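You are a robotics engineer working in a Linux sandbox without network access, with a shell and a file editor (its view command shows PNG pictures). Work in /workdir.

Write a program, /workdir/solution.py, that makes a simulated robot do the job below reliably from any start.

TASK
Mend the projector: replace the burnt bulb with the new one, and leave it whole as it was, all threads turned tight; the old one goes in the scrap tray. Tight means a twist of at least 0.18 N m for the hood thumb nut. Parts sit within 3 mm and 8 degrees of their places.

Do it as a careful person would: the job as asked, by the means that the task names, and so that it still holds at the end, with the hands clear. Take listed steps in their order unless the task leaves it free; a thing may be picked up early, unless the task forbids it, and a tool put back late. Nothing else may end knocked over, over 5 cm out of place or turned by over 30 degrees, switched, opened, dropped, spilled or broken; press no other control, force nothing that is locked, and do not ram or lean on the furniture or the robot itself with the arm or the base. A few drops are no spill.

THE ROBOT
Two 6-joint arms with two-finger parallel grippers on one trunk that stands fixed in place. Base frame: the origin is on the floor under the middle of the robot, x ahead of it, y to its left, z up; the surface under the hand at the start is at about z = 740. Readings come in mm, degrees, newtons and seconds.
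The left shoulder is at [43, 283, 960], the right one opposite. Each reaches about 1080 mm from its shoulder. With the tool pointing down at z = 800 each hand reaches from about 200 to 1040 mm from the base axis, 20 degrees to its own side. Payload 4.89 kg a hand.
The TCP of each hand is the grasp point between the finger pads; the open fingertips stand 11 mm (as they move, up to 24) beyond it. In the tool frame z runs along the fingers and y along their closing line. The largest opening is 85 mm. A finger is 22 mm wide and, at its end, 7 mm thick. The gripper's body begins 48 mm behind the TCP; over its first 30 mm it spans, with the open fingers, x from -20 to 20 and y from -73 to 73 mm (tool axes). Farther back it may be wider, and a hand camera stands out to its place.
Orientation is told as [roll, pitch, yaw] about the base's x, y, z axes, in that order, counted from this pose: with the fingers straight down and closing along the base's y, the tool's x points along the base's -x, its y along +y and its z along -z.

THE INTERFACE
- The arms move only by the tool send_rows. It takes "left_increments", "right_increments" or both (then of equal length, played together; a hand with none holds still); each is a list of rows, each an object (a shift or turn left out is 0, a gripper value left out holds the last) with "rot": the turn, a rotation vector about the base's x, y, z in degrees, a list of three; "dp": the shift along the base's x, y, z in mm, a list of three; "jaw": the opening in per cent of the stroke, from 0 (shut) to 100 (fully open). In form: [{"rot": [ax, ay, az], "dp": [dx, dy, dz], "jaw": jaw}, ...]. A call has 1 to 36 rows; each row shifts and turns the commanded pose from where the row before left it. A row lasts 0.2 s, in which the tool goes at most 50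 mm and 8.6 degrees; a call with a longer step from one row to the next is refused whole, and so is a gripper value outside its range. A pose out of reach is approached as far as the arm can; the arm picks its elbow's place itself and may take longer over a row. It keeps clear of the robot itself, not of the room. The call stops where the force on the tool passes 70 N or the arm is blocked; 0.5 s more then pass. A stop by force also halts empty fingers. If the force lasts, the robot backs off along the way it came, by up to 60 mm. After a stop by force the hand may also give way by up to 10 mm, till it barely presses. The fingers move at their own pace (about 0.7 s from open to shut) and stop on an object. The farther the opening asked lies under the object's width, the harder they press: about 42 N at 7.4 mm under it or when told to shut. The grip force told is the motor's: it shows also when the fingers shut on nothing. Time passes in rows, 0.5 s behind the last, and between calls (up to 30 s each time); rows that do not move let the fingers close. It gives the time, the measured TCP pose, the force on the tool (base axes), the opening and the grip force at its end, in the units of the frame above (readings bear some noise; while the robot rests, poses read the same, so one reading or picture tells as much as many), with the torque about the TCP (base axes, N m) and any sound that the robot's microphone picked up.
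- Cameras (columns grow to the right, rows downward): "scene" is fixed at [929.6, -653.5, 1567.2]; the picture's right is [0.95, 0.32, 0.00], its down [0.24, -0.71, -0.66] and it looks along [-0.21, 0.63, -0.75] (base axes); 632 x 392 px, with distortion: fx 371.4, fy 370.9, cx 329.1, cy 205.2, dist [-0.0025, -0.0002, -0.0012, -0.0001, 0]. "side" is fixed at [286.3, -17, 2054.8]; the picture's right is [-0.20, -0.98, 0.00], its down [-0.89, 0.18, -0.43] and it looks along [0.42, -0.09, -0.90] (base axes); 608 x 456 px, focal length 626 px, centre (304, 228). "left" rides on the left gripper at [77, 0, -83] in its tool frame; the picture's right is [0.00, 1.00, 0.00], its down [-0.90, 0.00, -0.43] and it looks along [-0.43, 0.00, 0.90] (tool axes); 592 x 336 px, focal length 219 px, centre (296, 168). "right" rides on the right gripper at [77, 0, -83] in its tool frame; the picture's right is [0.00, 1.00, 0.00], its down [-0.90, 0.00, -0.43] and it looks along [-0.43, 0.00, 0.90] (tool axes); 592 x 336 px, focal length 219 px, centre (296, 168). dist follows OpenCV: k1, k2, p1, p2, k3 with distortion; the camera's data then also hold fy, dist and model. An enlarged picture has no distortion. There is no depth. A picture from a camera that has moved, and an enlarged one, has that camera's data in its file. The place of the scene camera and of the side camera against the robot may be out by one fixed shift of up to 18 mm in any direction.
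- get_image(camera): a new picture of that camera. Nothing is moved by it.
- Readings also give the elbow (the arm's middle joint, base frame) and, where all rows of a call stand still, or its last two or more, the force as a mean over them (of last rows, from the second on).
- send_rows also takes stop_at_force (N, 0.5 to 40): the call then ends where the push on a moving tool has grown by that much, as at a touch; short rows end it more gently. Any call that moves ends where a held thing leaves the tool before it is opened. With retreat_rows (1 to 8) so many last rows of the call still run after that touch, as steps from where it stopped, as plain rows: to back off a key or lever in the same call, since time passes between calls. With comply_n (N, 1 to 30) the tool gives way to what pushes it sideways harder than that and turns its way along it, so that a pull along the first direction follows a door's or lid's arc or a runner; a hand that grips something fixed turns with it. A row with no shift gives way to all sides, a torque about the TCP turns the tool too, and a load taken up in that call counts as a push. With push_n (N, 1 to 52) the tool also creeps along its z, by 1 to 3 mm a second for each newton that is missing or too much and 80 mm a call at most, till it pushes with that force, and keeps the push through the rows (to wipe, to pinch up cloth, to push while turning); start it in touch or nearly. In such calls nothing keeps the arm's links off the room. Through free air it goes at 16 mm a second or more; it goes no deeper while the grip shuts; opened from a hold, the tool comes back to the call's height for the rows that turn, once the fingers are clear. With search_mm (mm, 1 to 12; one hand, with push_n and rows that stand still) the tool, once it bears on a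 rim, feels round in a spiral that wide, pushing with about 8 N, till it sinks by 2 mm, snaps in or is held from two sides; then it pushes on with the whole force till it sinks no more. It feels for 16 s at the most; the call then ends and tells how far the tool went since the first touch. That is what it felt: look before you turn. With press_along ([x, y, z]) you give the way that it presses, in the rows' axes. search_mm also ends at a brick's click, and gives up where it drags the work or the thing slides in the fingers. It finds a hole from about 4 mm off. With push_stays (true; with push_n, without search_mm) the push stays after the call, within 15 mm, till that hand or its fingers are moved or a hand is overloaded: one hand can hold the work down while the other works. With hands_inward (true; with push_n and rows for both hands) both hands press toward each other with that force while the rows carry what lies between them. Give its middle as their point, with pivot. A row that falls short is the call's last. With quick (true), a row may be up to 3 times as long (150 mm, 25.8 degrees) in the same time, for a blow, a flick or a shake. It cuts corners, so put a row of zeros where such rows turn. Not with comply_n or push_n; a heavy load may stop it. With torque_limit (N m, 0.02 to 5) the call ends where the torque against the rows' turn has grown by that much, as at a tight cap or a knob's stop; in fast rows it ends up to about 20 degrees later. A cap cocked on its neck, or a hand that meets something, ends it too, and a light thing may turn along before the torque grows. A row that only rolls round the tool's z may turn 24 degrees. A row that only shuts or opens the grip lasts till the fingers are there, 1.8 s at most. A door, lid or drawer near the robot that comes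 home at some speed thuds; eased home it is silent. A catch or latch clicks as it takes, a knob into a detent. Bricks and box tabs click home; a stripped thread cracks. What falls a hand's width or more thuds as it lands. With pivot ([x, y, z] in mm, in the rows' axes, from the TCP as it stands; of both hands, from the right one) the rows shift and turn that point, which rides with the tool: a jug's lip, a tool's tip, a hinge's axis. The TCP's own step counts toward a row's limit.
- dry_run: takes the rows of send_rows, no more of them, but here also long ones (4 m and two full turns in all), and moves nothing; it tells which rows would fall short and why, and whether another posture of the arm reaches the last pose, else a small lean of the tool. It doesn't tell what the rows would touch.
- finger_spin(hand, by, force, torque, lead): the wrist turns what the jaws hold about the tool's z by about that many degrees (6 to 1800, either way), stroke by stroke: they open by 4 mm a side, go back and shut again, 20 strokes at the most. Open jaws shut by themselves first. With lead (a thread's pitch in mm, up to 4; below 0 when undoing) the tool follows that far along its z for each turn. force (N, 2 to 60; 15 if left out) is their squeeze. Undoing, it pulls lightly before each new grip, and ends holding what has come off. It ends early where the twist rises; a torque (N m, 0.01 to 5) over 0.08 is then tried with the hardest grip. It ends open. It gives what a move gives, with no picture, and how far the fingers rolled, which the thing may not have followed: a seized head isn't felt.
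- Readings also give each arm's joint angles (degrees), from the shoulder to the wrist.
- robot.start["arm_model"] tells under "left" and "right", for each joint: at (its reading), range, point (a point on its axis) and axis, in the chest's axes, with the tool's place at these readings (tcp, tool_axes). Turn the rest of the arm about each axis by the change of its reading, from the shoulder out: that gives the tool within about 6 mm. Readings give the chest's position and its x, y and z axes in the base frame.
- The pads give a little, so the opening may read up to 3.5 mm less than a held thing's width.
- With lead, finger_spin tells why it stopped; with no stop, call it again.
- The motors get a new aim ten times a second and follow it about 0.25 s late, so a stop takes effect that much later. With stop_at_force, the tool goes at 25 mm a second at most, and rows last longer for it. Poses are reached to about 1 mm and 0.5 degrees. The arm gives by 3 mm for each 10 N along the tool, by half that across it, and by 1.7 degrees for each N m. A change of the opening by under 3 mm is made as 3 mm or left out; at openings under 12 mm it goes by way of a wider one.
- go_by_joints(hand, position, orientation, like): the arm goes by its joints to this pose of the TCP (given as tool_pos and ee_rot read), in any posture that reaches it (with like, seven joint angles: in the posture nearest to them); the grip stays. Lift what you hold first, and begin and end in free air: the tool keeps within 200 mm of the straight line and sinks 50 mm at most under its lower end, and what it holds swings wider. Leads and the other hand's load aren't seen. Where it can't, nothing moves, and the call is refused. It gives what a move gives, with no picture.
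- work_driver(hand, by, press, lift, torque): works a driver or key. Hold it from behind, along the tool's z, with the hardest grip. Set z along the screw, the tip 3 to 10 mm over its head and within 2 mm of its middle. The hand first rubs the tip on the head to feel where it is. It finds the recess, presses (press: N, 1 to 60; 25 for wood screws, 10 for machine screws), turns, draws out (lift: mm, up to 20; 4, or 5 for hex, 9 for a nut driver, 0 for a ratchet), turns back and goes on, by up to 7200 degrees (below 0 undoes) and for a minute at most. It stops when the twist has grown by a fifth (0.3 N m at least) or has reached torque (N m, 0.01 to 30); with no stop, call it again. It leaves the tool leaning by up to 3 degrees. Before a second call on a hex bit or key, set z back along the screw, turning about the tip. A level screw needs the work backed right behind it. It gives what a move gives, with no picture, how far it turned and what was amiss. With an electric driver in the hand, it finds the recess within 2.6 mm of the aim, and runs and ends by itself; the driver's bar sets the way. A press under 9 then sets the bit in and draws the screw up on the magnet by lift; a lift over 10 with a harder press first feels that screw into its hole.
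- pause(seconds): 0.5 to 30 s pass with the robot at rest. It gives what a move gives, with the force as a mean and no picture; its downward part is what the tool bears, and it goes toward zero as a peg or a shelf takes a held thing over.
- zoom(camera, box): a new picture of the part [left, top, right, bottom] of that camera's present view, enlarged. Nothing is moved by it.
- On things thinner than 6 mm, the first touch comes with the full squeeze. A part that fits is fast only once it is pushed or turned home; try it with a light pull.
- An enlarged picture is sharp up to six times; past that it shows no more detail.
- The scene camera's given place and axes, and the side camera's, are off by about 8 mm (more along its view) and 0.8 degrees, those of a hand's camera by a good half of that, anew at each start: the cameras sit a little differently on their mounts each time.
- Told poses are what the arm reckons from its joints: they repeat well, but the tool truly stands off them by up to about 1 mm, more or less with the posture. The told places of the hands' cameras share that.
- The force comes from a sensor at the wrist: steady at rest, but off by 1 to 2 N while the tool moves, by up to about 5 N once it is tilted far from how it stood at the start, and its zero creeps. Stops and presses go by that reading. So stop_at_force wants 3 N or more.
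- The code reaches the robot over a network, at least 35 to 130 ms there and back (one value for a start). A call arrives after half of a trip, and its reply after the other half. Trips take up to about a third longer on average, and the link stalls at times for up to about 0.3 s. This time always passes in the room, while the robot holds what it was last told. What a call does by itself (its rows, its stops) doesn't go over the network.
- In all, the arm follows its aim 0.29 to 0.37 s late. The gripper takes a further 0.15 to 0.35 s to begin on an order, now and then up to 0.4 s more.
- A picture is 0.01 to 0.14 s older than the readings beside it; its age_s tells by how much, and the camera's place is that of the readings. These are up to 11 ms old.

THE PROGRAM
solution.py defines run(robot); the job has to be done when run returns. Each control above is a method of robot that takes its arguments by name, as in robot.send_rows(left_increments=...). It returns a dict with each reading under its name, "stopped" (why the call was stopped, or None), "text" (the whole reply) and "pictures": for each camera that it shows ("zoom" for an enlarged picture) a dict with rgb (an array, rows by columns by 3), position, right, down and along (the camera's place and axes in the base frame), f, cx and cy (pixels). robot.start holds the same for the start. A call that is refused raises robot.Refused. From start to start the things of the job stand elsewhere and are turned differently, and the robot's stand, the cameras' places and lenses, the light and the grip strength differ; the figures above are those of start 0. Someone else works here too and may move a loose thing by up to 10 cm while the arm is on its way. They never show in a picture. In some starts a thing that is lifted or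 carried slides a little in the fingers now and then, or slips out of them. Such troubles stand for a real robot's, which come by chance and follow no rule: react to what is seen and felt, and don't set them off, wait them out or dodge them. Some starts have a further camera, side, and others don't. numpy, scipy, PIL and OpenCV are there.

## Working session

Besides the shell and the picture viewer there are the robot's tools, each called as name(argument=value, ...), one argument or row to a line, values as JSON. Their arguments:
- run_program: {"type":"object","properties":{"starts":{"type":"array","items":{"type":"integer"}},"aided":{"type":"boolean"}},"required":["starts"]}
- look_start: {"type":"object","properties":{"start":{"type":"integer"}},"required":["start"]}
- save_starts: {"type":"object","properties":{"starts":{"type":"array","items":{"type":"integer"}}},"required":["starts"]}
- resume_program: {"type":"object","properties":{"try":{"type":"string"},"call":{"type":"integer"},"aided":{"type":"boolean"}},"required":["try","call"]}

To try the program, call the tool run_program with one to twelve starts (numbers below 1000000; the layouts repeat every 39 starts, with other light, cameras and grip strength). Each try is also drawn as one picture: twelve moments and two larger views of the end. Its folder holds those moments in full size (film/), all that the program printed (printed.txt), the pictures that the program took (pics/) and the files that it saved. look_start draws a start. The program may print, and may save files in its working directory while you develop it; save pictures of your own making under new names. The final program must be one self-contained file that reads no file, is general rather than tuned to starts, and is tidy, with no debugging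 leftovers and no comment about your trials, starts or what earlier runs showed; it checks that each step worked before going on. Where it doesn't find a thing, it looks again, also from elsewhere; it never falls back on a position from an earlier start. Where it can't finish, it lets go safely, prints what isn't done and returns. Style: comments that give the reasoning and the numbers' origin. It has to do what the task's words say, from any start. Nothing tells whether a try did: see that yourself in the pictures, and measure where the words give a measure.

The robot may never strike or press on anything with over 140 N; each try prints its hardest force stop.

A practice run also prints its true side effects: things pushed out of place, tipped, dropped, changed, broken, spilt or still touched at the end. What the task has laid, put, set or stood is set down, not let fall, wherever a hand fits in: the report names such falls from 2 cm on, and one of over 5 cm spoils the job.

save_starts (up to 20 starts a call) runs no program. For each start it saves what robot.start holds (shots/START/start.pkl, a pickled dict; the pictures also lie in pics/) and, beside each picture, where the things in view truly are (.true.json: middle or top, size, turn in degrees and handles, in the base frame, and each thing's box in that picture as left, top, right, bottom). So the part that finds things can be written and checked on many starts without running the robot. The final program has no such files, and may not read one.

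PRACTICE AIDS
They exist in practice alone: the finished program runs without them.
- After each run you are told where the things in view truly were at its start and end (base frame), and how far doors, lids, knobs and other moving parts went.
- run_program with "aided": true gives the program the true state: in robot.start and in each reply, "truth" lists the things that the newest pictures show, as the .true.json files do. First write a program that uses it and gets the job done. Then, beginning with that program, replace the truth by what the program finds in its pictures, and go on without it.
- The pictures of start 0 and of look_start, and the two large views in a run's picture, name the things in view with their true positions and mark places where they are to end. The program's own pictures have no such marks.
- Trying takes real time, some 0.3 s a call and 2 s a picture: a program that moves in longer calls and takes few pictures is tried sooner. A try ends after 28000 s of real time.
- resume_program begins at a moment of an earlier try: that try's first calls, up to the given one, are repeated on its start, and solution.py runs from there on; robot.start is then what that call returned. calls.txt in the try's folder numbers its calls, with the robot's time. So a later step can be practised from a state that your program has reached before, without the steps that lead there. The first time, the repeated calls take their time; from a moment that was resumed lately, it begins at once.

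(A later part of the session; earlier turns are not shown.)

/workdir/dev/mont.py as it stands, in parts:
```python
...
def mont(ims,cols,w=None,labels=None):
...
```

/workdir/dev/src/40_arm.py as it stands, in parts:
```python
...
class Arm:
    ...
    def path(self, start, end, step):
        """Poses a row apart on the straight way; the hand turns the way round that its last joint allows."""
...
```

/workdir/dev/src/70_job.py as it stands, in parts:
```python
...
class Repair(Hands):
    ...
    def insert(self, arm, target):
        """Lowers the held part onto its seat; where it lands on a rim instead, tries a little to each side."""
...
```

run_program(
  starts=[20,21,22,23,24,25,26,27,28,29,30,31],
)

```text
start 20: the program ran to its end; ended at 1098 s after 537 calls; force stops 0; side effects: none; picture: runs/024_start20/film.png
truly, at the start (base frame, mm): lamp hood middle [730.0, 202.0, 830.0], turned -90.0 degrees; new bulb middle [590.0, 110.0, 752.0], turned -82.0 degrees; hood thumb nut middle [754.0, 256.0, 876.0], turned -90.0 degrees; hood thumb nut middle [706.0, 148.0, 876.0], turned -90.0 degrees; scrap tray top [683.0, -155.0, 744.0], turned -53.0 degrees; scrap tray middle [683.0, -155.0, 754.0], turned -53.0 degrees
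truly, at the end (base frame, mm): lamp hood middle [729.0, 202.0, 830.0], turned -90.0 degrees; new bulb middle [729.0, 202.0, 806.0], turned -121.0 degrees; hood thumb nut middle [753.0, 256.0, 876.0], turned 7.0 degrees; hood thumb nut middle [706.0, 148.0, 876.0], turned 23.0 degrees; burnt bulb middle [681.0, -157.0, 756.0], turned -111.0 degrees; scrap tray top [683.0, -155.0, 744.0], turned -53.0 degrees
A thumb nut is turned to 0.33 N m.
Setback: the thumb nut is not where it was.
A thumb nut is turned to 0.28 N m.
The projector is mended.

start 21: the program ran to its end; ended at 1081 s after 514 calls; force stops 0; side effects: none; picture: runs/024_start21/film.png
truly, at the start (base frame, mm): lamp hood middle [830.0, 252.0, 830.0], turned -90.0 degrees; new bulb middle [697.0, 66.0, 752.0], turned -140.0 degrees; hood thumb nut middle [854.0, 306.0, 876.0], turned -90.0 degrees; hood thumb nut middle [806.0, 198.0, 876.0], turned -90.0 degrees; scrap tray top [935.0, -60.0, 744.0], turned 108.0 degrees
truly, at the end (base frame, mm): lamp hood middle [830.0, 252.0, 830.0], turned -90.0 degrees; new bulb middle [830.0, 252.0, 806.0], turned -70.0 degrees; hood thumb nut middle [854.0, 306.0, 876.0], turned 21.0 degrees; hood thumb nut middle [806.0, 198.0, 876.0], turned 19.0 degrees; burnt bulb middle [938.0, -62.0, 757.0], turned -70.0 degrees; scrap tray top [935.0, -60.0, 744.0], turned 108.0 degrees
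A thumb nut is turned to 0.31 N m.
A thumb nut is turned to 0.30 N m.
The projector is mended.

start 22: the program ran to its end; ended at 1033 s after 480 calls; force stops 0; side effects: none; picture: runs/024_start22/film.png
truly, at the start (base frame, mm): lamp hood middle [830.0, 202.0, 830.0], turned -90.0 degrees; new bulb middle [676.0, 65.0, 752.0], turned -177.0 degrees; hood thumb nut middle [854.0, 256.0, 876.0], turned -90.0 degrees; hood thumb nut middle [806.0, 148.0, 876.0], turned -90.0 degrees; scrap tray top [756.0, -228.0, 744.0], turned -92.0 degrees; scrap tray middle [756.0, -228.0, 754.0], turned -92.0 degrees
truly, at the end (base frame, mm): lamp hood middle [829.0, 202.0, 830.0], turned -90.0 degrees; new bulb middle [829.0, 202.0, 806.0], turned -151.0 degrees; hood thumb nut middle [853.0, 256.0, 876.0], turned 20.0 degrees; hood thumb nut middle [806.0, 148.0, 876.0], turned 12.0 degrees; burnt bulb middle [755.0, -227.0, 757.0], turned -123.0 degrees; scrap tray top [756.0, -228.0, 744.0], turned -92.0 degrees
A thumb nut is turned to 0.36 N m.
A thumb nut is turned to 0.32 N m.
The projector is mended.

start 23: the program ran to its end; ended at 1013 s after 490 calls; force stops 0; side effects: none; picture: runs/024_start23/film.png
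truly, at the start (base frame, mm): lamp hood middle [830.0, 102.0, 830.0], turned -90.0 degrees; new bulb middle [702.0, 0.0, 752.0], turned -65.0 degrees; hood thumb nut middle [854.0, 156.0, 876.0], turned -90.0 degrees; hood thumb nut middle [806.0, 48.0, 876.0], turned -90.0 degrees; scrap tray top [841.0, -227.0, 744.0], turned -87.0 degrees; scrap tray middle [841.0, -227.0, 754.0], turned -87.0 degrees
truly, at the end (base frame, mm): lamp hood middle [830.0, 102.0, 830.0], turned -90.0 degrees; new bulb middle [830.0, 102.0, 806.0], turned -148.0 degrees; hood thumb nut middle [854.0, 156.0, 876.0], turned 14.0 degrees; hood thumb nut middle [806.0, 48.0, 876.0], turned 20.0 degrees; burnt bulb middle [840.0, -222.0, 757.0], turned -87.0 degrees; scrap tray top [841.0, -227.0, 744.0], turned -87.0 degrees
A thumb nut is turned to 0.35 N m.
A thumb nut is turned to 0.34 N m.
The projector is mended.

start 24: the program ran to its end; ended at 1009 s after 478 calls; force stops 0; side effects: none; picture: runs/024_start24/film.png
truly, at the start (base frame, mm): lamp hood middle [730.0, 252.0, 830.0], turned -90.0 degrees; new bulb middle [678.0, -27.0, 752.0], turned -81.0 degrees; hood thumb nut middle [754.0, 306.0, 876.0], turned -90.0 degrees; hood thumb nut middle [706.0, 198.0, 876.0], turned -90.0 degrees; scrap tray top [663.0, -149.0, 744.0], turned -103.0 degrees; scrap tray middle [663.0, -149.0, 754.0], turned -103.0 degrees; projector body middle [730.0, 190.0, 809.0], turned -90.0 degrees
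truly, at the end (base frame, mm): lamp hood middle [730.0, 252.0, 830.0], turned -90.0 degrees; new bulb middle [730.0, 252.0, 806.0], turned 60.0 degrees; hood thumb nut middle [754.0, 306.0, 876.0], turned 19.0 degrees; hood thumb nut middle [706.0, 198.0, 876.0], turned 16.0 degrees; burnt bulb middle [662.0, -150.0, 756.0], turned -89.0 degrees; scrap tray top [663.0, -149.0, 744.0], turned -103.0 degrees
A thumb nut is turned to 0.33 N m.
A thumb nut is turned to 0.29 N m.
The projector is mended.

start 25: the program ran to its end; ended at 1295 s after 598 calls; force stops 0; side effects: none; picture: runs/024_start25/film.png
truly, at the start (base frame, mm): lamp hood middle [830.0, 152.0, 830.0], turned -90.0 degrees; new bulb middle [941.0, 120.0, 752.0], turned -7.0 degrees; hood thumb nut middle [854.0, 206.0, 876.0], turned -90.0 degrees; hood thumb nut middle [806.0, 98.0, 876.0], turned -90.0 degrees; scrap tray top [786.0, -143.0, 744.0], turned -12.0 degrees; scrap tray middle [786.0, -143.0, 754.0], turned -12.0 degrees
truly, at the end (base frame, mm): lamp chimney middle [829.0, 152.0, 812.0], turned -105.0 degrees; lamp hood middle [829.0, 152.0, 830.0], turned -90.0 degrees; new bulb middle [829.0, 152.0, 806.0], turned 49.0 degrees; hood thumb nut middle [853.0, 206.0, 876.0], turned 18.0 degrees; hood thumb nut middle [805.0, 98.0, 876.0], turned 19.0 degrees; burnt bulb middle [786.0, -145.0, 756.0], turned -115.0 degrees; scrap tray top [786.0, -143.0, 744.0], turned -12.0 degrees
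Setback: the chimney slipped out of the fingers.
Setback: the hood slipped out of the fingers.
A thumb nut is turned to 0.32 N m.
A thumb nut is turned to 0.28 N m.
The projector is mended.

start 26: the program ran to its end; ended at 1026 s after 490 calls; force stops 0; side effects: none; picture: runs/024_start26/film.png
truly, at the start (base frame, mm): lamp hood middle [880.0, 102.0, 830.0], turned -90.0 degrees; new bulb middle [826.0, -174.0, 752.0], turned -171.0 degrees; hood thumb nut middle [904.0, 156.0, 876.0], turned -90.0 degrees; hood thumb nut middle [856.0, 48.0, 876.0], turned -90.0 degrees; scrap tray top [951.0, -233.0, 744.0], turned -74.0 degrees
truly, at the end (base frame, mm): lamp hood middle [880.0, 102.0, 830.0], turned -90.0 degrees; new bulb middle [880.0, 102.0, 806.0], turned -119.0 degrees; hood thumb nut middle [904.0, 156.0, 876.0], turned 16.0 degrees; hood thumb nut middle [856.0, 48.0, 876.0], turned 19.0 degrees; burnt bulb middle [951.0, -234.0, 757.0], turned -89.0 degrees; scrap tray top [951.0, -233.0, 744.0], turned -74.0 degrees
A thumb nut is turned to 0.36 N m.
A thumb nut is turned to 0.30 N m.
The projector is mended.

start 27: the program ran to its end; ended at 1052 s after 488 calls; force stops 0; side effects: none; picture: runs/024_start27/film.png
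truly, at the start (base frame, mm): lamp hood middle [730.0, 202.0, 830.0], turned -90.0 degrees; new bulb middle [611.0, 18.0, 752.0], turned 67.0 degrees; hood thumb nut middle [754.0, 256.0, 876.0], turned -90.0 degrees; hood thumb nut middle [706.0, 148.0, 876.0], turned -90.0 degrees; scrap tray top [721.0, -211.0, 744.0], turned -114.0 degrees; scrap tray middle [721.0, -211.0, 754.0], turned -114.0 degrees; projector body middle [730.0, 140.0, 809.0], turned -90.0 degrees
truly, at the end (base frame, mm): lamp hood middle [730.0, 202.0, 830.0], turned -90.0 degrees; new bulb middle [730.0, 202.0, 806.0], turned -42.0 degrees; hood thumb nut middle [753.0, 256.0, 876.0], turned 16.0 degrees; hood thumb nut middle [706.0, 148.0, 876.0], turned 19.0 degrees; burnt bulb middle [720.0, -212.0, 756.0], turned -129.0 degrees; scrap tray top [721.0, -211.0, 744.0], turned -114.0 degrees
A thumb nut is turned to 0.31 N m.
A thumb nut is turned to 0.31 N m.
The projector is mended.

start 28: the program ran to its end; ended at 1020 s after 499 calls; force stops 0; side effects: none; picture: runs/024_start28/film.png
truly, at the start (base frame, mm): lamp hood middle [780.0, 252.0, 830.0], turned -90.0 degrees; new bulb middle [626.0, 137.0, 752.0], turned 112.0 degrees; hood thumb nut middle [804.0, 306.0, 876.0], turned -90.0 degrees; hood thumb nut middle [756.0, 198.0, 876.0], turned -90.0 degrees; scrap tray top [827.0, -146.0, 744.0], turned -2.0 degrees; projector body middle [780.0, 190.0, 809.0], turned -90.0 degrees; leaflet middle [1006.0, 334.0, 873.0], turned -80.0 degrees
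truly, at the end (base frame, mm): lamp hood middle [780.0, 253.0, 830.0], turned -90.0 degrees; new bulb middle [780.0, 252.0, 806.0], turned -13.0 degrees; hood thumb nut middle [803.0, 306.0, 876.0], turned 18.0 degrees; hood thumb nut middle [756.0, 198.0, 876.0], turned 15.0 degrees; burnt bulb middle [827.0, -143.0, 757.0], turned -76.0 degrees; scrap tray top [827.0, -146.0, 744.0], turned -2.0 degrees
A thumb nut is turned to 0.29 N m.
A thumb nut is turned to 0.30 N m.
The projector is mended.

start 29: the program ran to its end; ended at 1120 s after 511 calls; force stops 0; side effects: none; picture: runs/024_start29/film.png
truly, at the start (base frame, mm): lamp hood middle [880.0, 152.0, 830.0], turned -90.0 degrees; new bulb middle [1020.0, -68.0, 752.0], turned -9.0 degrees; hood thumb nut middle [904.0, 206.0, 876.0], turned -90.0 degrees; hood thumb nut middle [856.0, 98.0, 876.0], turned -90.0 degrees; scrap tray top [820.0, -179.0, 744.0], turned 79.0 degrees; scrap tray middle [820.0, -179.0, 754.0], turned 79.0 degrees
truly, at the end (base frame, mm): lamp chimney middle [880.0, 152.0, 812.0], turned -90.0 degrees; lamp hood middle [880.0, 152.0, 830.0], turned -90.0 degrees; new bulb middle [880.0, 152.0, 806.0], turned -166.0 degrees; hood thumb nut middle [904.0, 206.0, 876.0], turned 18.0 degrees; hood thumb nut middle [856.0, 98.0, 876.0], turned 16.0 degrees; burnt bulb middle [819.0, -180.0, 756.0], turned -119.0 degrees; scrap tray top [820.0, -179.0, 744.0], turned 79.0 degrees
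Setback: the new bulb is not where it was.
A thumb nut is turned to 0.28 N m.
A thumb nut is turned to 0.28 N m.
The projector is mended.

start 30: the program ran to its end; ended at 1084 s after 495 calls; force stops 0; side effects: none; picture: runs/024_start30/film.png
truly, at the start (base frame, mm): lamp hood middle [730.0, 152.0, 830.0], turned -90.0 degrees; new bulb middle [823.0, -168.0, 752.0], turned -80.0 degrees; hood thumb nut middle [754.0, 206.0, 876.0], turned -90.0 degrees; hood thumb nut middle [706.0, 98.0, 876.0], turned -90.0 degrees; scrap tray top [645.0, -179.0, 744.0], turned -119.0 degrees; scrap tray middle [645.0, -179.0, 754.0], turned -119.0 degrees
truly, at the end (base frame, mm): lamp hood middle [730.0, 153.0, 830.0], turned -90.0 degrees; new bulb middle [730.0, 152.0, 806.0], turned 74.0 degrees; hood thumb nut middle [754.0, 206.0, 876.0], turned 14.0 degrees; hood thumb nut middle [706.0, 98.0, 876.0], turned 23.0 degrees; burnt bulb middle [639.0, -175.0, 757.0], turned -119.0 degrees; scrap tray top [645.0, -179.0, 744.0], turned -119.0 degrees
A thumb nut is turned to 0.28 N m.
A thumb nut is turned to 0.37 N m.
The projector is mended.

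start 31: the program ran to its end; ended at 1100 s after 517 calls; force stops 0; side effects: none; picture: runs/024_start31/film.png
truly, at the start (base frame, mm): lamp hood middle [780.0, 202.0, 830.0], turned -90.0 degrees; new bulb middle [649.0, 164.0, 752.0], turned -46.0 degrees; hood thumb nut middle [804.0, 256.0, 876.0], turned -90.0 degrees; hood thumb nut middle [756.0, 148.0, 876.0], turned -90.0 degrees; scrap tray top [700.0, -133.0, 744.0], turned -123.0 degrees; scrap tray middle [700.0, -133.0, 754.0], turned -123.0 degrees; projector body middle [780.0, 140.0, 809.0], turned -90.0 degrees
truly, at the end (base frame, mm): lamp hood middle [779.0, 202.0, 830.0], turned -90.0 degrees; new bulb middle [779.0, 202.0, 806.0], turned 75.0 degrees; hood thumb nut middle [803.0, 256.0, 876.0], turned 15.0 degrees; hood thumb nut middle [755.0, 148.0, 876.0], turned 14.0 degrees; burnt bulb middle [702.0, -136.0, 757.0], turned -123.0 degrees; scrap tray top [700.0, -133.0, 744.0], turned -123.0 degrees
A thumb nut is turned to 0.34 N m.
A thumb nut is turned to 0.39 N m.
The projector is mended.
```

```bash
cd /workdir && ls runs/024_start25/pics | grep png | tail -12; ls runs/024_start25/pics | wc -l; tail -22 runs/024_start25/calls.txt | cut -c1-160; cat dev/mont.py; cat runs/024_start25/pics/$(ls runs/024_start25/pics | grep json | tail -1)
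```

```text
590_zoom.png
594_zoom.png
598_zoom.png
601_zoom.png
604_zoom.png
642_zoom.png
646_zoom.png
647_zoom.png
648_zoom.png
649_zoom.png
654_zoom.png
655_zoom.png
328
577 1254.6 s send_rows
578 1255.9 s send_rows
579 1257.3 s send_rows
580 1258.6 s send_rows
581 1260.3 s send_rows
582 1262.5 s send_rows
583 1262.5 s zoom
584 1264.2 s send_rows
585 1265.5 s send_rows
586 1267.4 s send_rows
587 1267.5 s zoom
588 1268.7 s zoom
589 1268.8 s zoom
590 1269.0 s zoom
591 1271.3 s send_rows
592 1275.2 s send_rows
593 1279.0 s send_rows
594 1287.5 s send_rows
595 1287.6 s zoom
596 1288.4 s zoom
597 1291.0 s send_rows
598 1294.7 s send_rows
import sys,cv2,numpy as np
def mont(ims,cols,w=None,labels=None):
    if w: ims=[cv2.resize(i,(w,int(i.shape[0]*w/i.shape[1])),interpolation=cv2.INTER_AREA if w<i.shape[1] else cv2.INTER_CUBIC) for i in ims]
    H=max(i.shape[0] for i in ims);W=max(i.shape[1] for i in ims)
    rows=(len(ims)+cols-1)//cols
    o=np.zeros((rows*H,cols*W,3),np.uint8)
    for k,i in enumerate(ims):
        y,x=k//cols*H,k%cols*W
        o[y:y+i.shape[0],x:x+i.shape[1]]=i
        if labels: cv2.putText(o,str(labels[k]),(x+3,y+14),0,0.45,(0,255,255),1)
    return o
if __name__=='__main__':
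    out,cols,w=sys.argv[1],int(sys.argv[2]),int(sys.argv[3])
    fs=sys.argv[4:]
    cv2.imwrite(out,mont([cv2.imread(f) for f in fs],cols,w or None,[f.replace('runs/','').replace('pics/','').replace('.png','') for f in fs]))
{"position": [720.3, -181.8, 966.5], "right": [-0.5054, 0.8629, 0.0006], "down": [0.7798, 0.4564, 0.4285], "along": [0.3695, 0.2171, -0.9035], "f": 1060.8, "cx": 310.6, "cy": 262.6, "age_s": 0.017}
```

View /workdir/runs/024_start25/film.png

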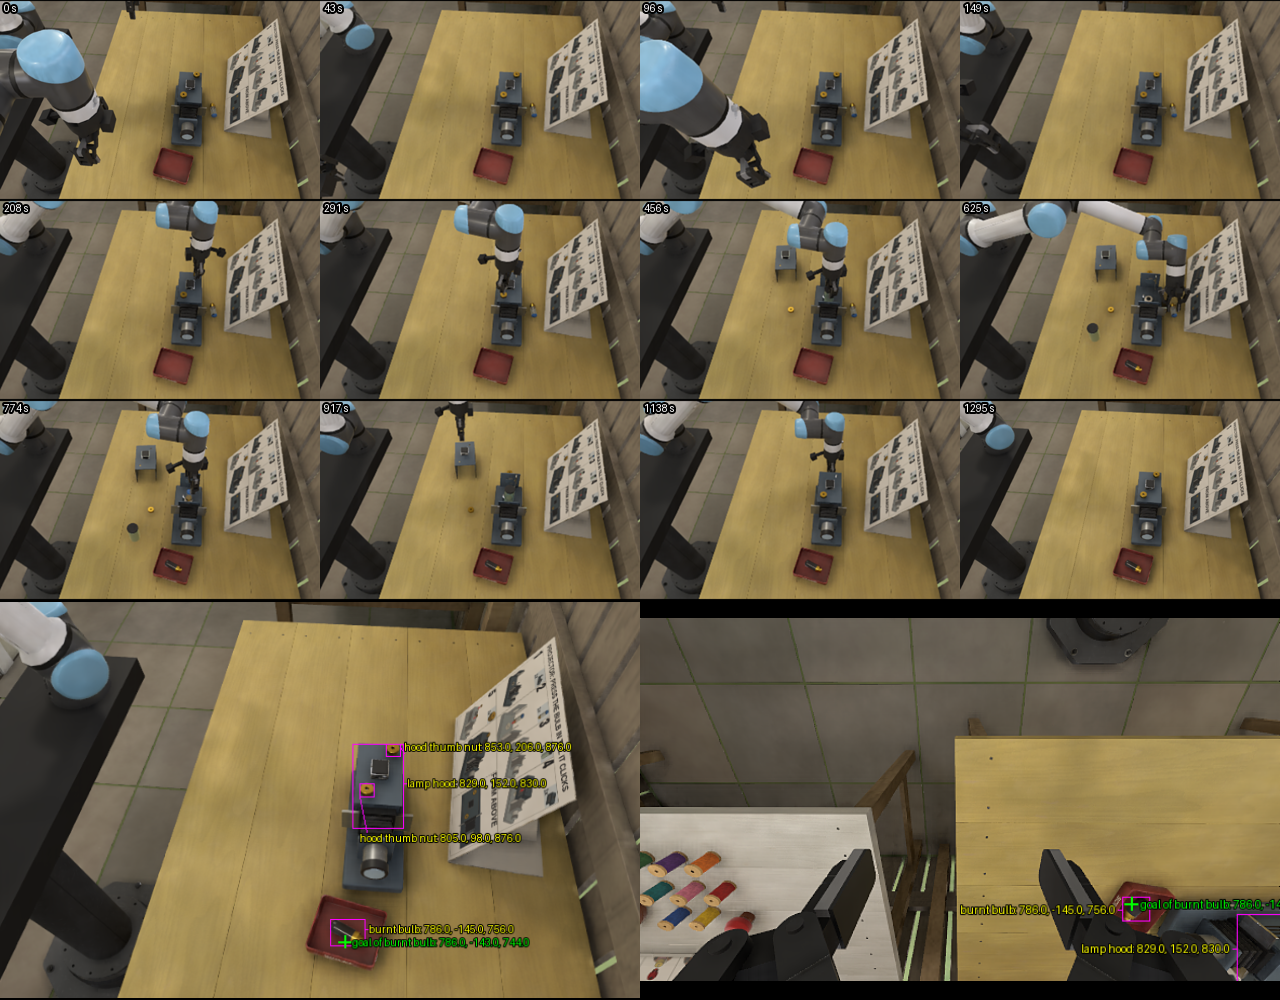

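```bash
cd /workdir && cat > dev/ends.py <<'E'
import sys,glob,cv2,os
sys.path.insert(0,'dev')
from mont import mont
ims=[];lab=[]
for d in sys.argv[2:]:
    z=sorted(int(os.path.basename(f)[:3]) for f in glob.glob(d+'/pics/*_zoom.png')); S=set(z)
    fours=[n for n in z if {n-1,n-2,n-3}<=S and n+1 not in S and n-4 not in S]
    for n in (fours[-5],fours[-4],fours[-1],z[-2]):
        ims.append(cv2.imread(f'{d}/pics/{n:03d}_zoom.png')); lab.append(f'{d[14:]}:{n}')
ims=[cv2.resize(i,(330,220),interpolation=cv2.INTER_AREA) for i in ims]
cv2.imwrite(sys.argv[1],mont(ims,4,None,lab))
E
python3 dev/ends.py tmp/a.png runs/024_start2[0-5]; python3 dev/ends.py tmp/b.png runs/024_start2[6-9] runs/024_start3[01]
```

```text
Traceback (most recent call last):
  File "/workdir/dev/ends.py", line 8, in <module>
    for n in (fours[-5],fours[-4],fours[-1],z[-2]):
              ~~~~~^^^^
IndexError: list index out of range
Traceback (most recent call last):
  File "/workdir/dev/ends.py", line 8, in <module>
    for n in (fours[-5],fours[-4],fours[-1],z[-2]):
              ~~~~~^^^^
IndexError: list index out of range
```

View /workdir/tmp/a.png

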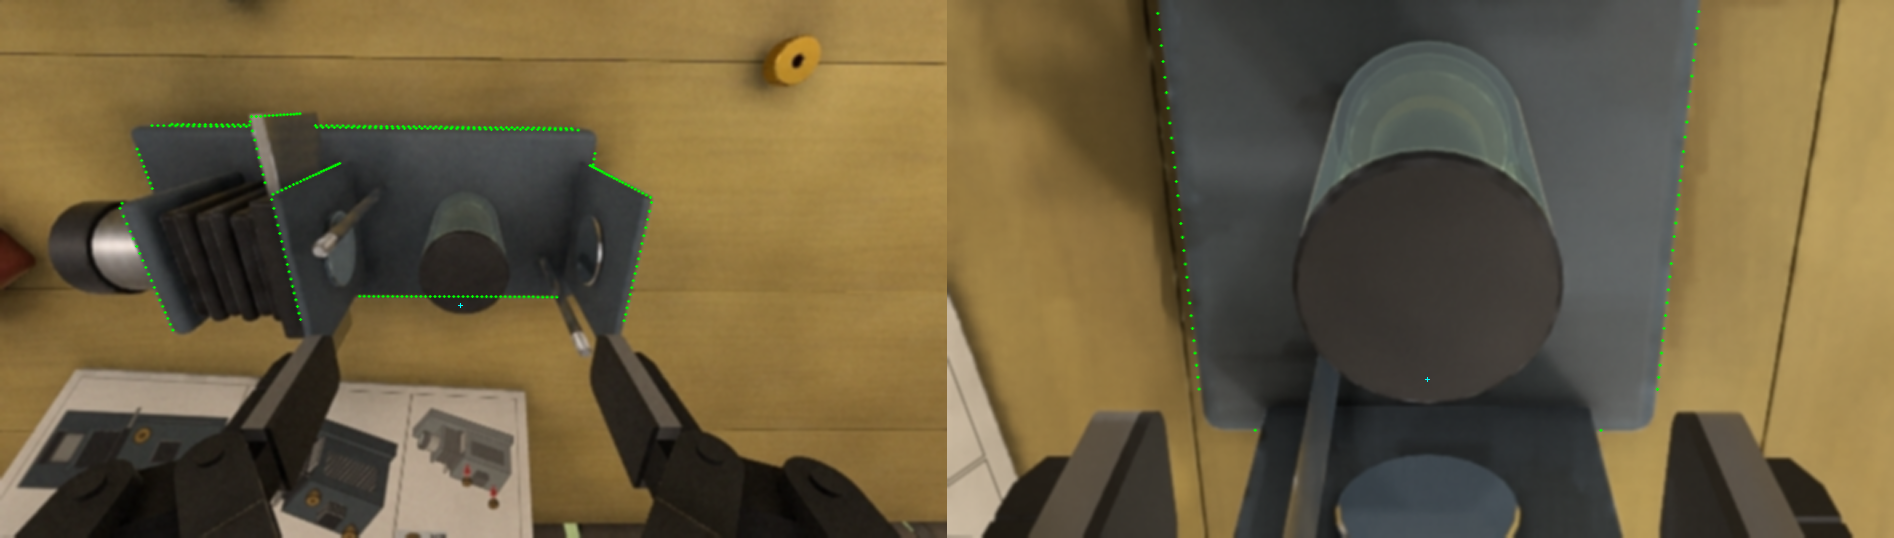

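View /workdir/tmp/b.png

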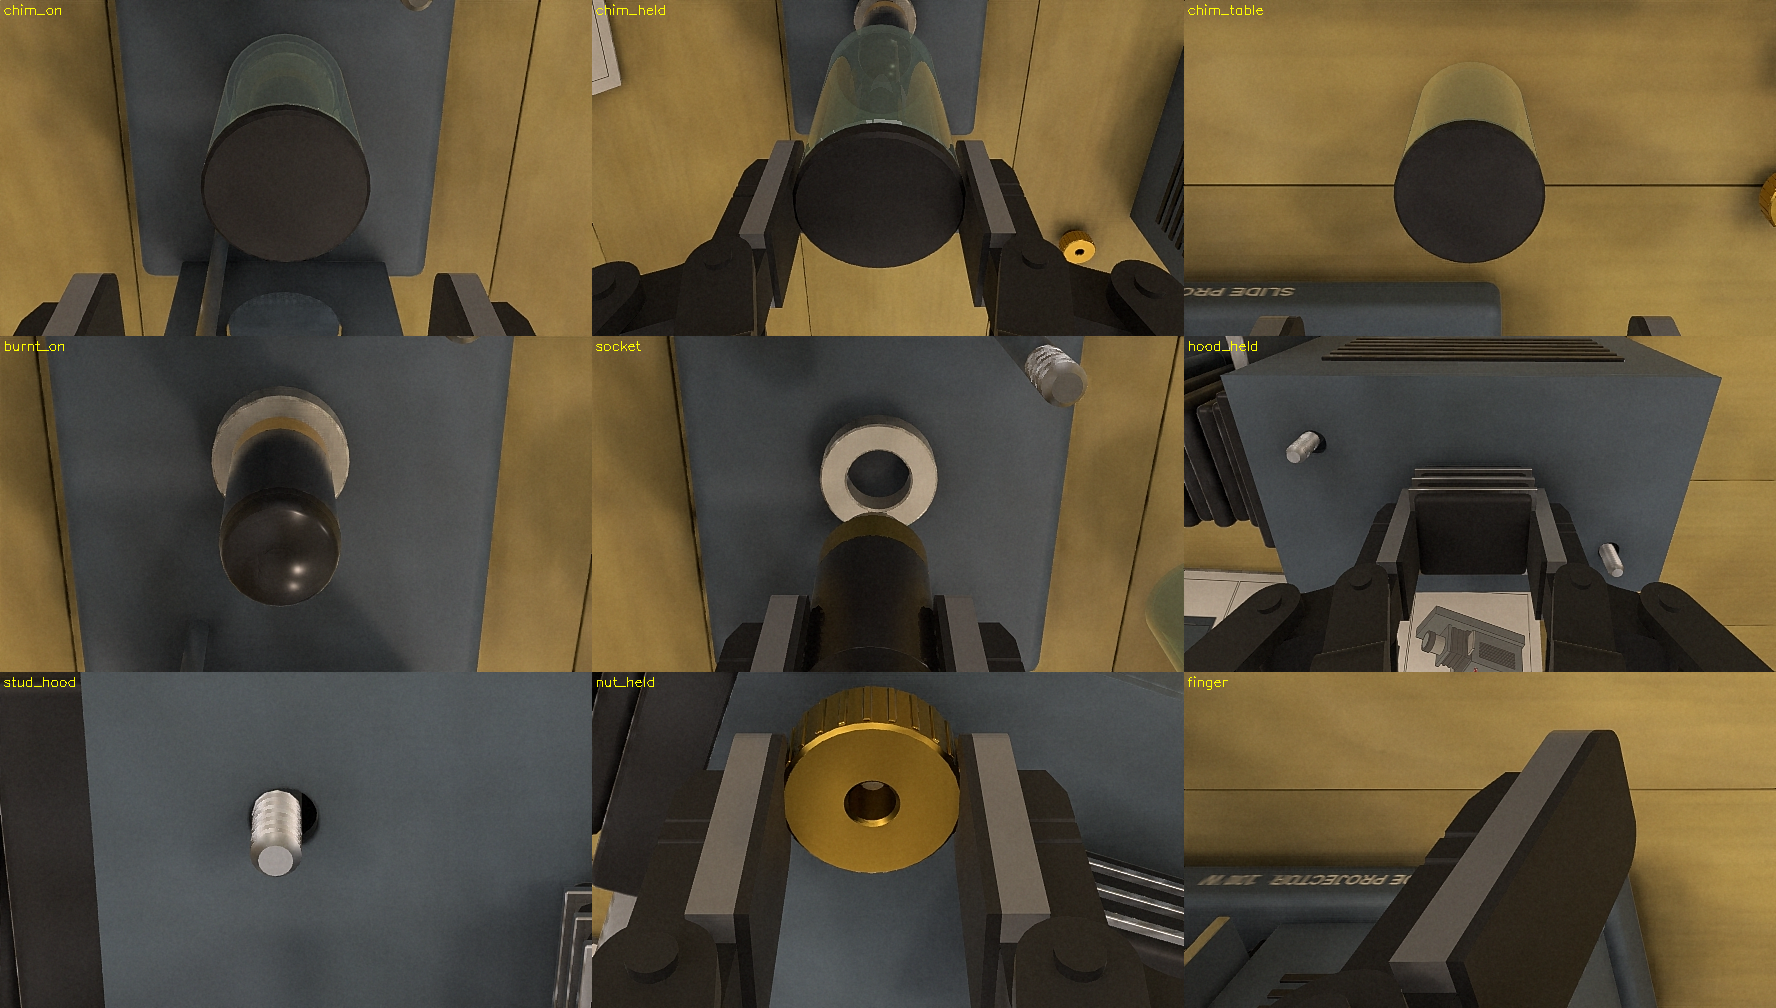

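```bash
cd /workdir && cat > dev/ends.py <<'E'
import sys,glob,cv2,os
sys.path.insert(0,'dev')
from mont import mont
ims=[];lab=[]
for d in sys.argv[2:]:
    F={int(os.path.basename(f)[:3]):f for f in glob.glob(d+'/pics/*.png')}; z=sorted(F); S=set(z)
    fours=[n for n in z if {n-1,n-2,n-3}<=S and n+1 not in S and n-4 not in S and n>250]
    print(d,fours)
    for n in (fours[0],fours[-4],fours[-1],z[-2]):
        ims.append(cv2.imread(F[n])); lab.append(f'{d[14:]}:{n}')
ims=[cv2.resize(i,(340,220),interpolation=cv2.INTER_AREA) for i in ims]
cv2.imwrite(sys.argv[1],mont(ims,4,None,lab))
E
python3 dev/ends.py tmp/ends24a.png runs/024_start2[0-5] && python3 dev/ends.py tmp/ends24b.png runs/024_start2[6-9] runs/024_start3[01]
```

```text
runs/024_start20 [368, 402, 429, 497, 519, 584]
runs/024_start21 [386, 414, 500]Traceback (most recent call last):
  File "/workdir/dev/ends.py", line 9, in <module>
    for n in (fours[0],fours[-4],fours[-1],z[-2]):
                       ~~~~~^^^^
IndexError: list index out of range
```

```bash
cd /workdir && ls runs/024_start21/pics | grep png | sed 's/.png//;s/_zoom//' | tr '\n' ' ' | tail -c 420; echo; grep -E 'zoom|get_image' runs/024_start21/calls.txt | awk '{print $1 ($4=="zoom"?"":"G")}' | tr '\n' ' ' | tail -c 420
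```

```text
eft 049 051 058 060 061 062 067 071 115 119 126 130 134 174 178 184 188 192 195 199 205 209 213 216 219 226 231 235 243 248 254 261 264 267 271 273 275 282 283 290 293 296 298 304 307 311 314 316 322 326 330 333 336 342 346 347 348 353 356 359 363 379 383 384 385 386 390 394 397 400 407 411 412 413 414 419 422 425 428 435 438 439 441 442 446 449 452 455 493 497 498 499 500 504 507 510 513 551 555 556 558 559 565 566 
 36 37 38 39G 40 41 46 48 49 50 54 57 92 95 101 105 108 143 146 152 156 159 162 165 171 175 178 181 184 190 195 198 206 210 216 222 225 228 232 234 236 242 243 249 252 255 257 263 266 269 272 274 280 284 287 290 293 299 303 304 305 309 312 315 319 334 338 339 340 341 345 348 351 354 361 365 366 367 368 372 375 378 381 388 391 392 393 394 398 401 404 407 442 446 447 448 449 453 456 459 462 498 502 503 504 505 511 512 
```

```bash
cd /workdir && cat > dev/ends.py <<'E'
import sys,glob,cv2,os
sys.path.insert(0,'dev')
from mont import mont
ims=[];lab=[]
for d in sys.argv[2:]:
    z=[int(l.split()[0]) for l in open(d+'/calls.txt') if l.split()[-1] in('zoom','get_image')]
    F=dict(zip(z[::-1],sorted(glob.glob(d+'/pics/*.png'))[::-1])); S=set(z)
    fours=[n for n in z if {n-1,n-2,n-3}<=S and n+1 not in S and n-4 not in S and n>250]
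    print(d,fours)
    for n in (fours[0],fours[1] if len(fours)<7 else fours[-4],fours[-1],z[-2]):
        ims.append(cv2.imread(F[n])); lab.append(f'{d[14:]}:{n}')
ims=[cv2.resize(i,(340,220),interpolation=cv2.INTER_AREA) for i in ims]
cv2.imwrite(sys.argv[1],mont(ims,4,None,lab))
E
python3 dev/ends.py tmp/ends24a.png runs/024_start2[0-5] && python3 dev/ends.py tmp/ends24b.png runs/024_start2[6-9] runs/024_start3[01]
```

```text
runs/024_start20 [325, 357, 383, 448, 469, 531]
runs/024_start21 [341, 368, 394, 449, 505]
runs/024_start22 [306, 333, 359, 415, 471]
runs/024_start23 [308, 335, 361, 425, 481]
runs/024_start24 [305, 333, 359, 414, 472]
runs/024_start25 [389, 417, 436, 442, 468, 534, 590]
runs/024_start26 [307, 334, 361, 426, 481]
runs/024_start27 [304, 331, 357, 423, 480]
runs/024_start28 [322, 349, 375, 432, 490]
runs/024_start29 [339, 367, 393, 447, 502]
runs/024_start30 [317, 345, 372, 433, 489]
runs/024_start31 [346, 373, 399, 453, 511]
```

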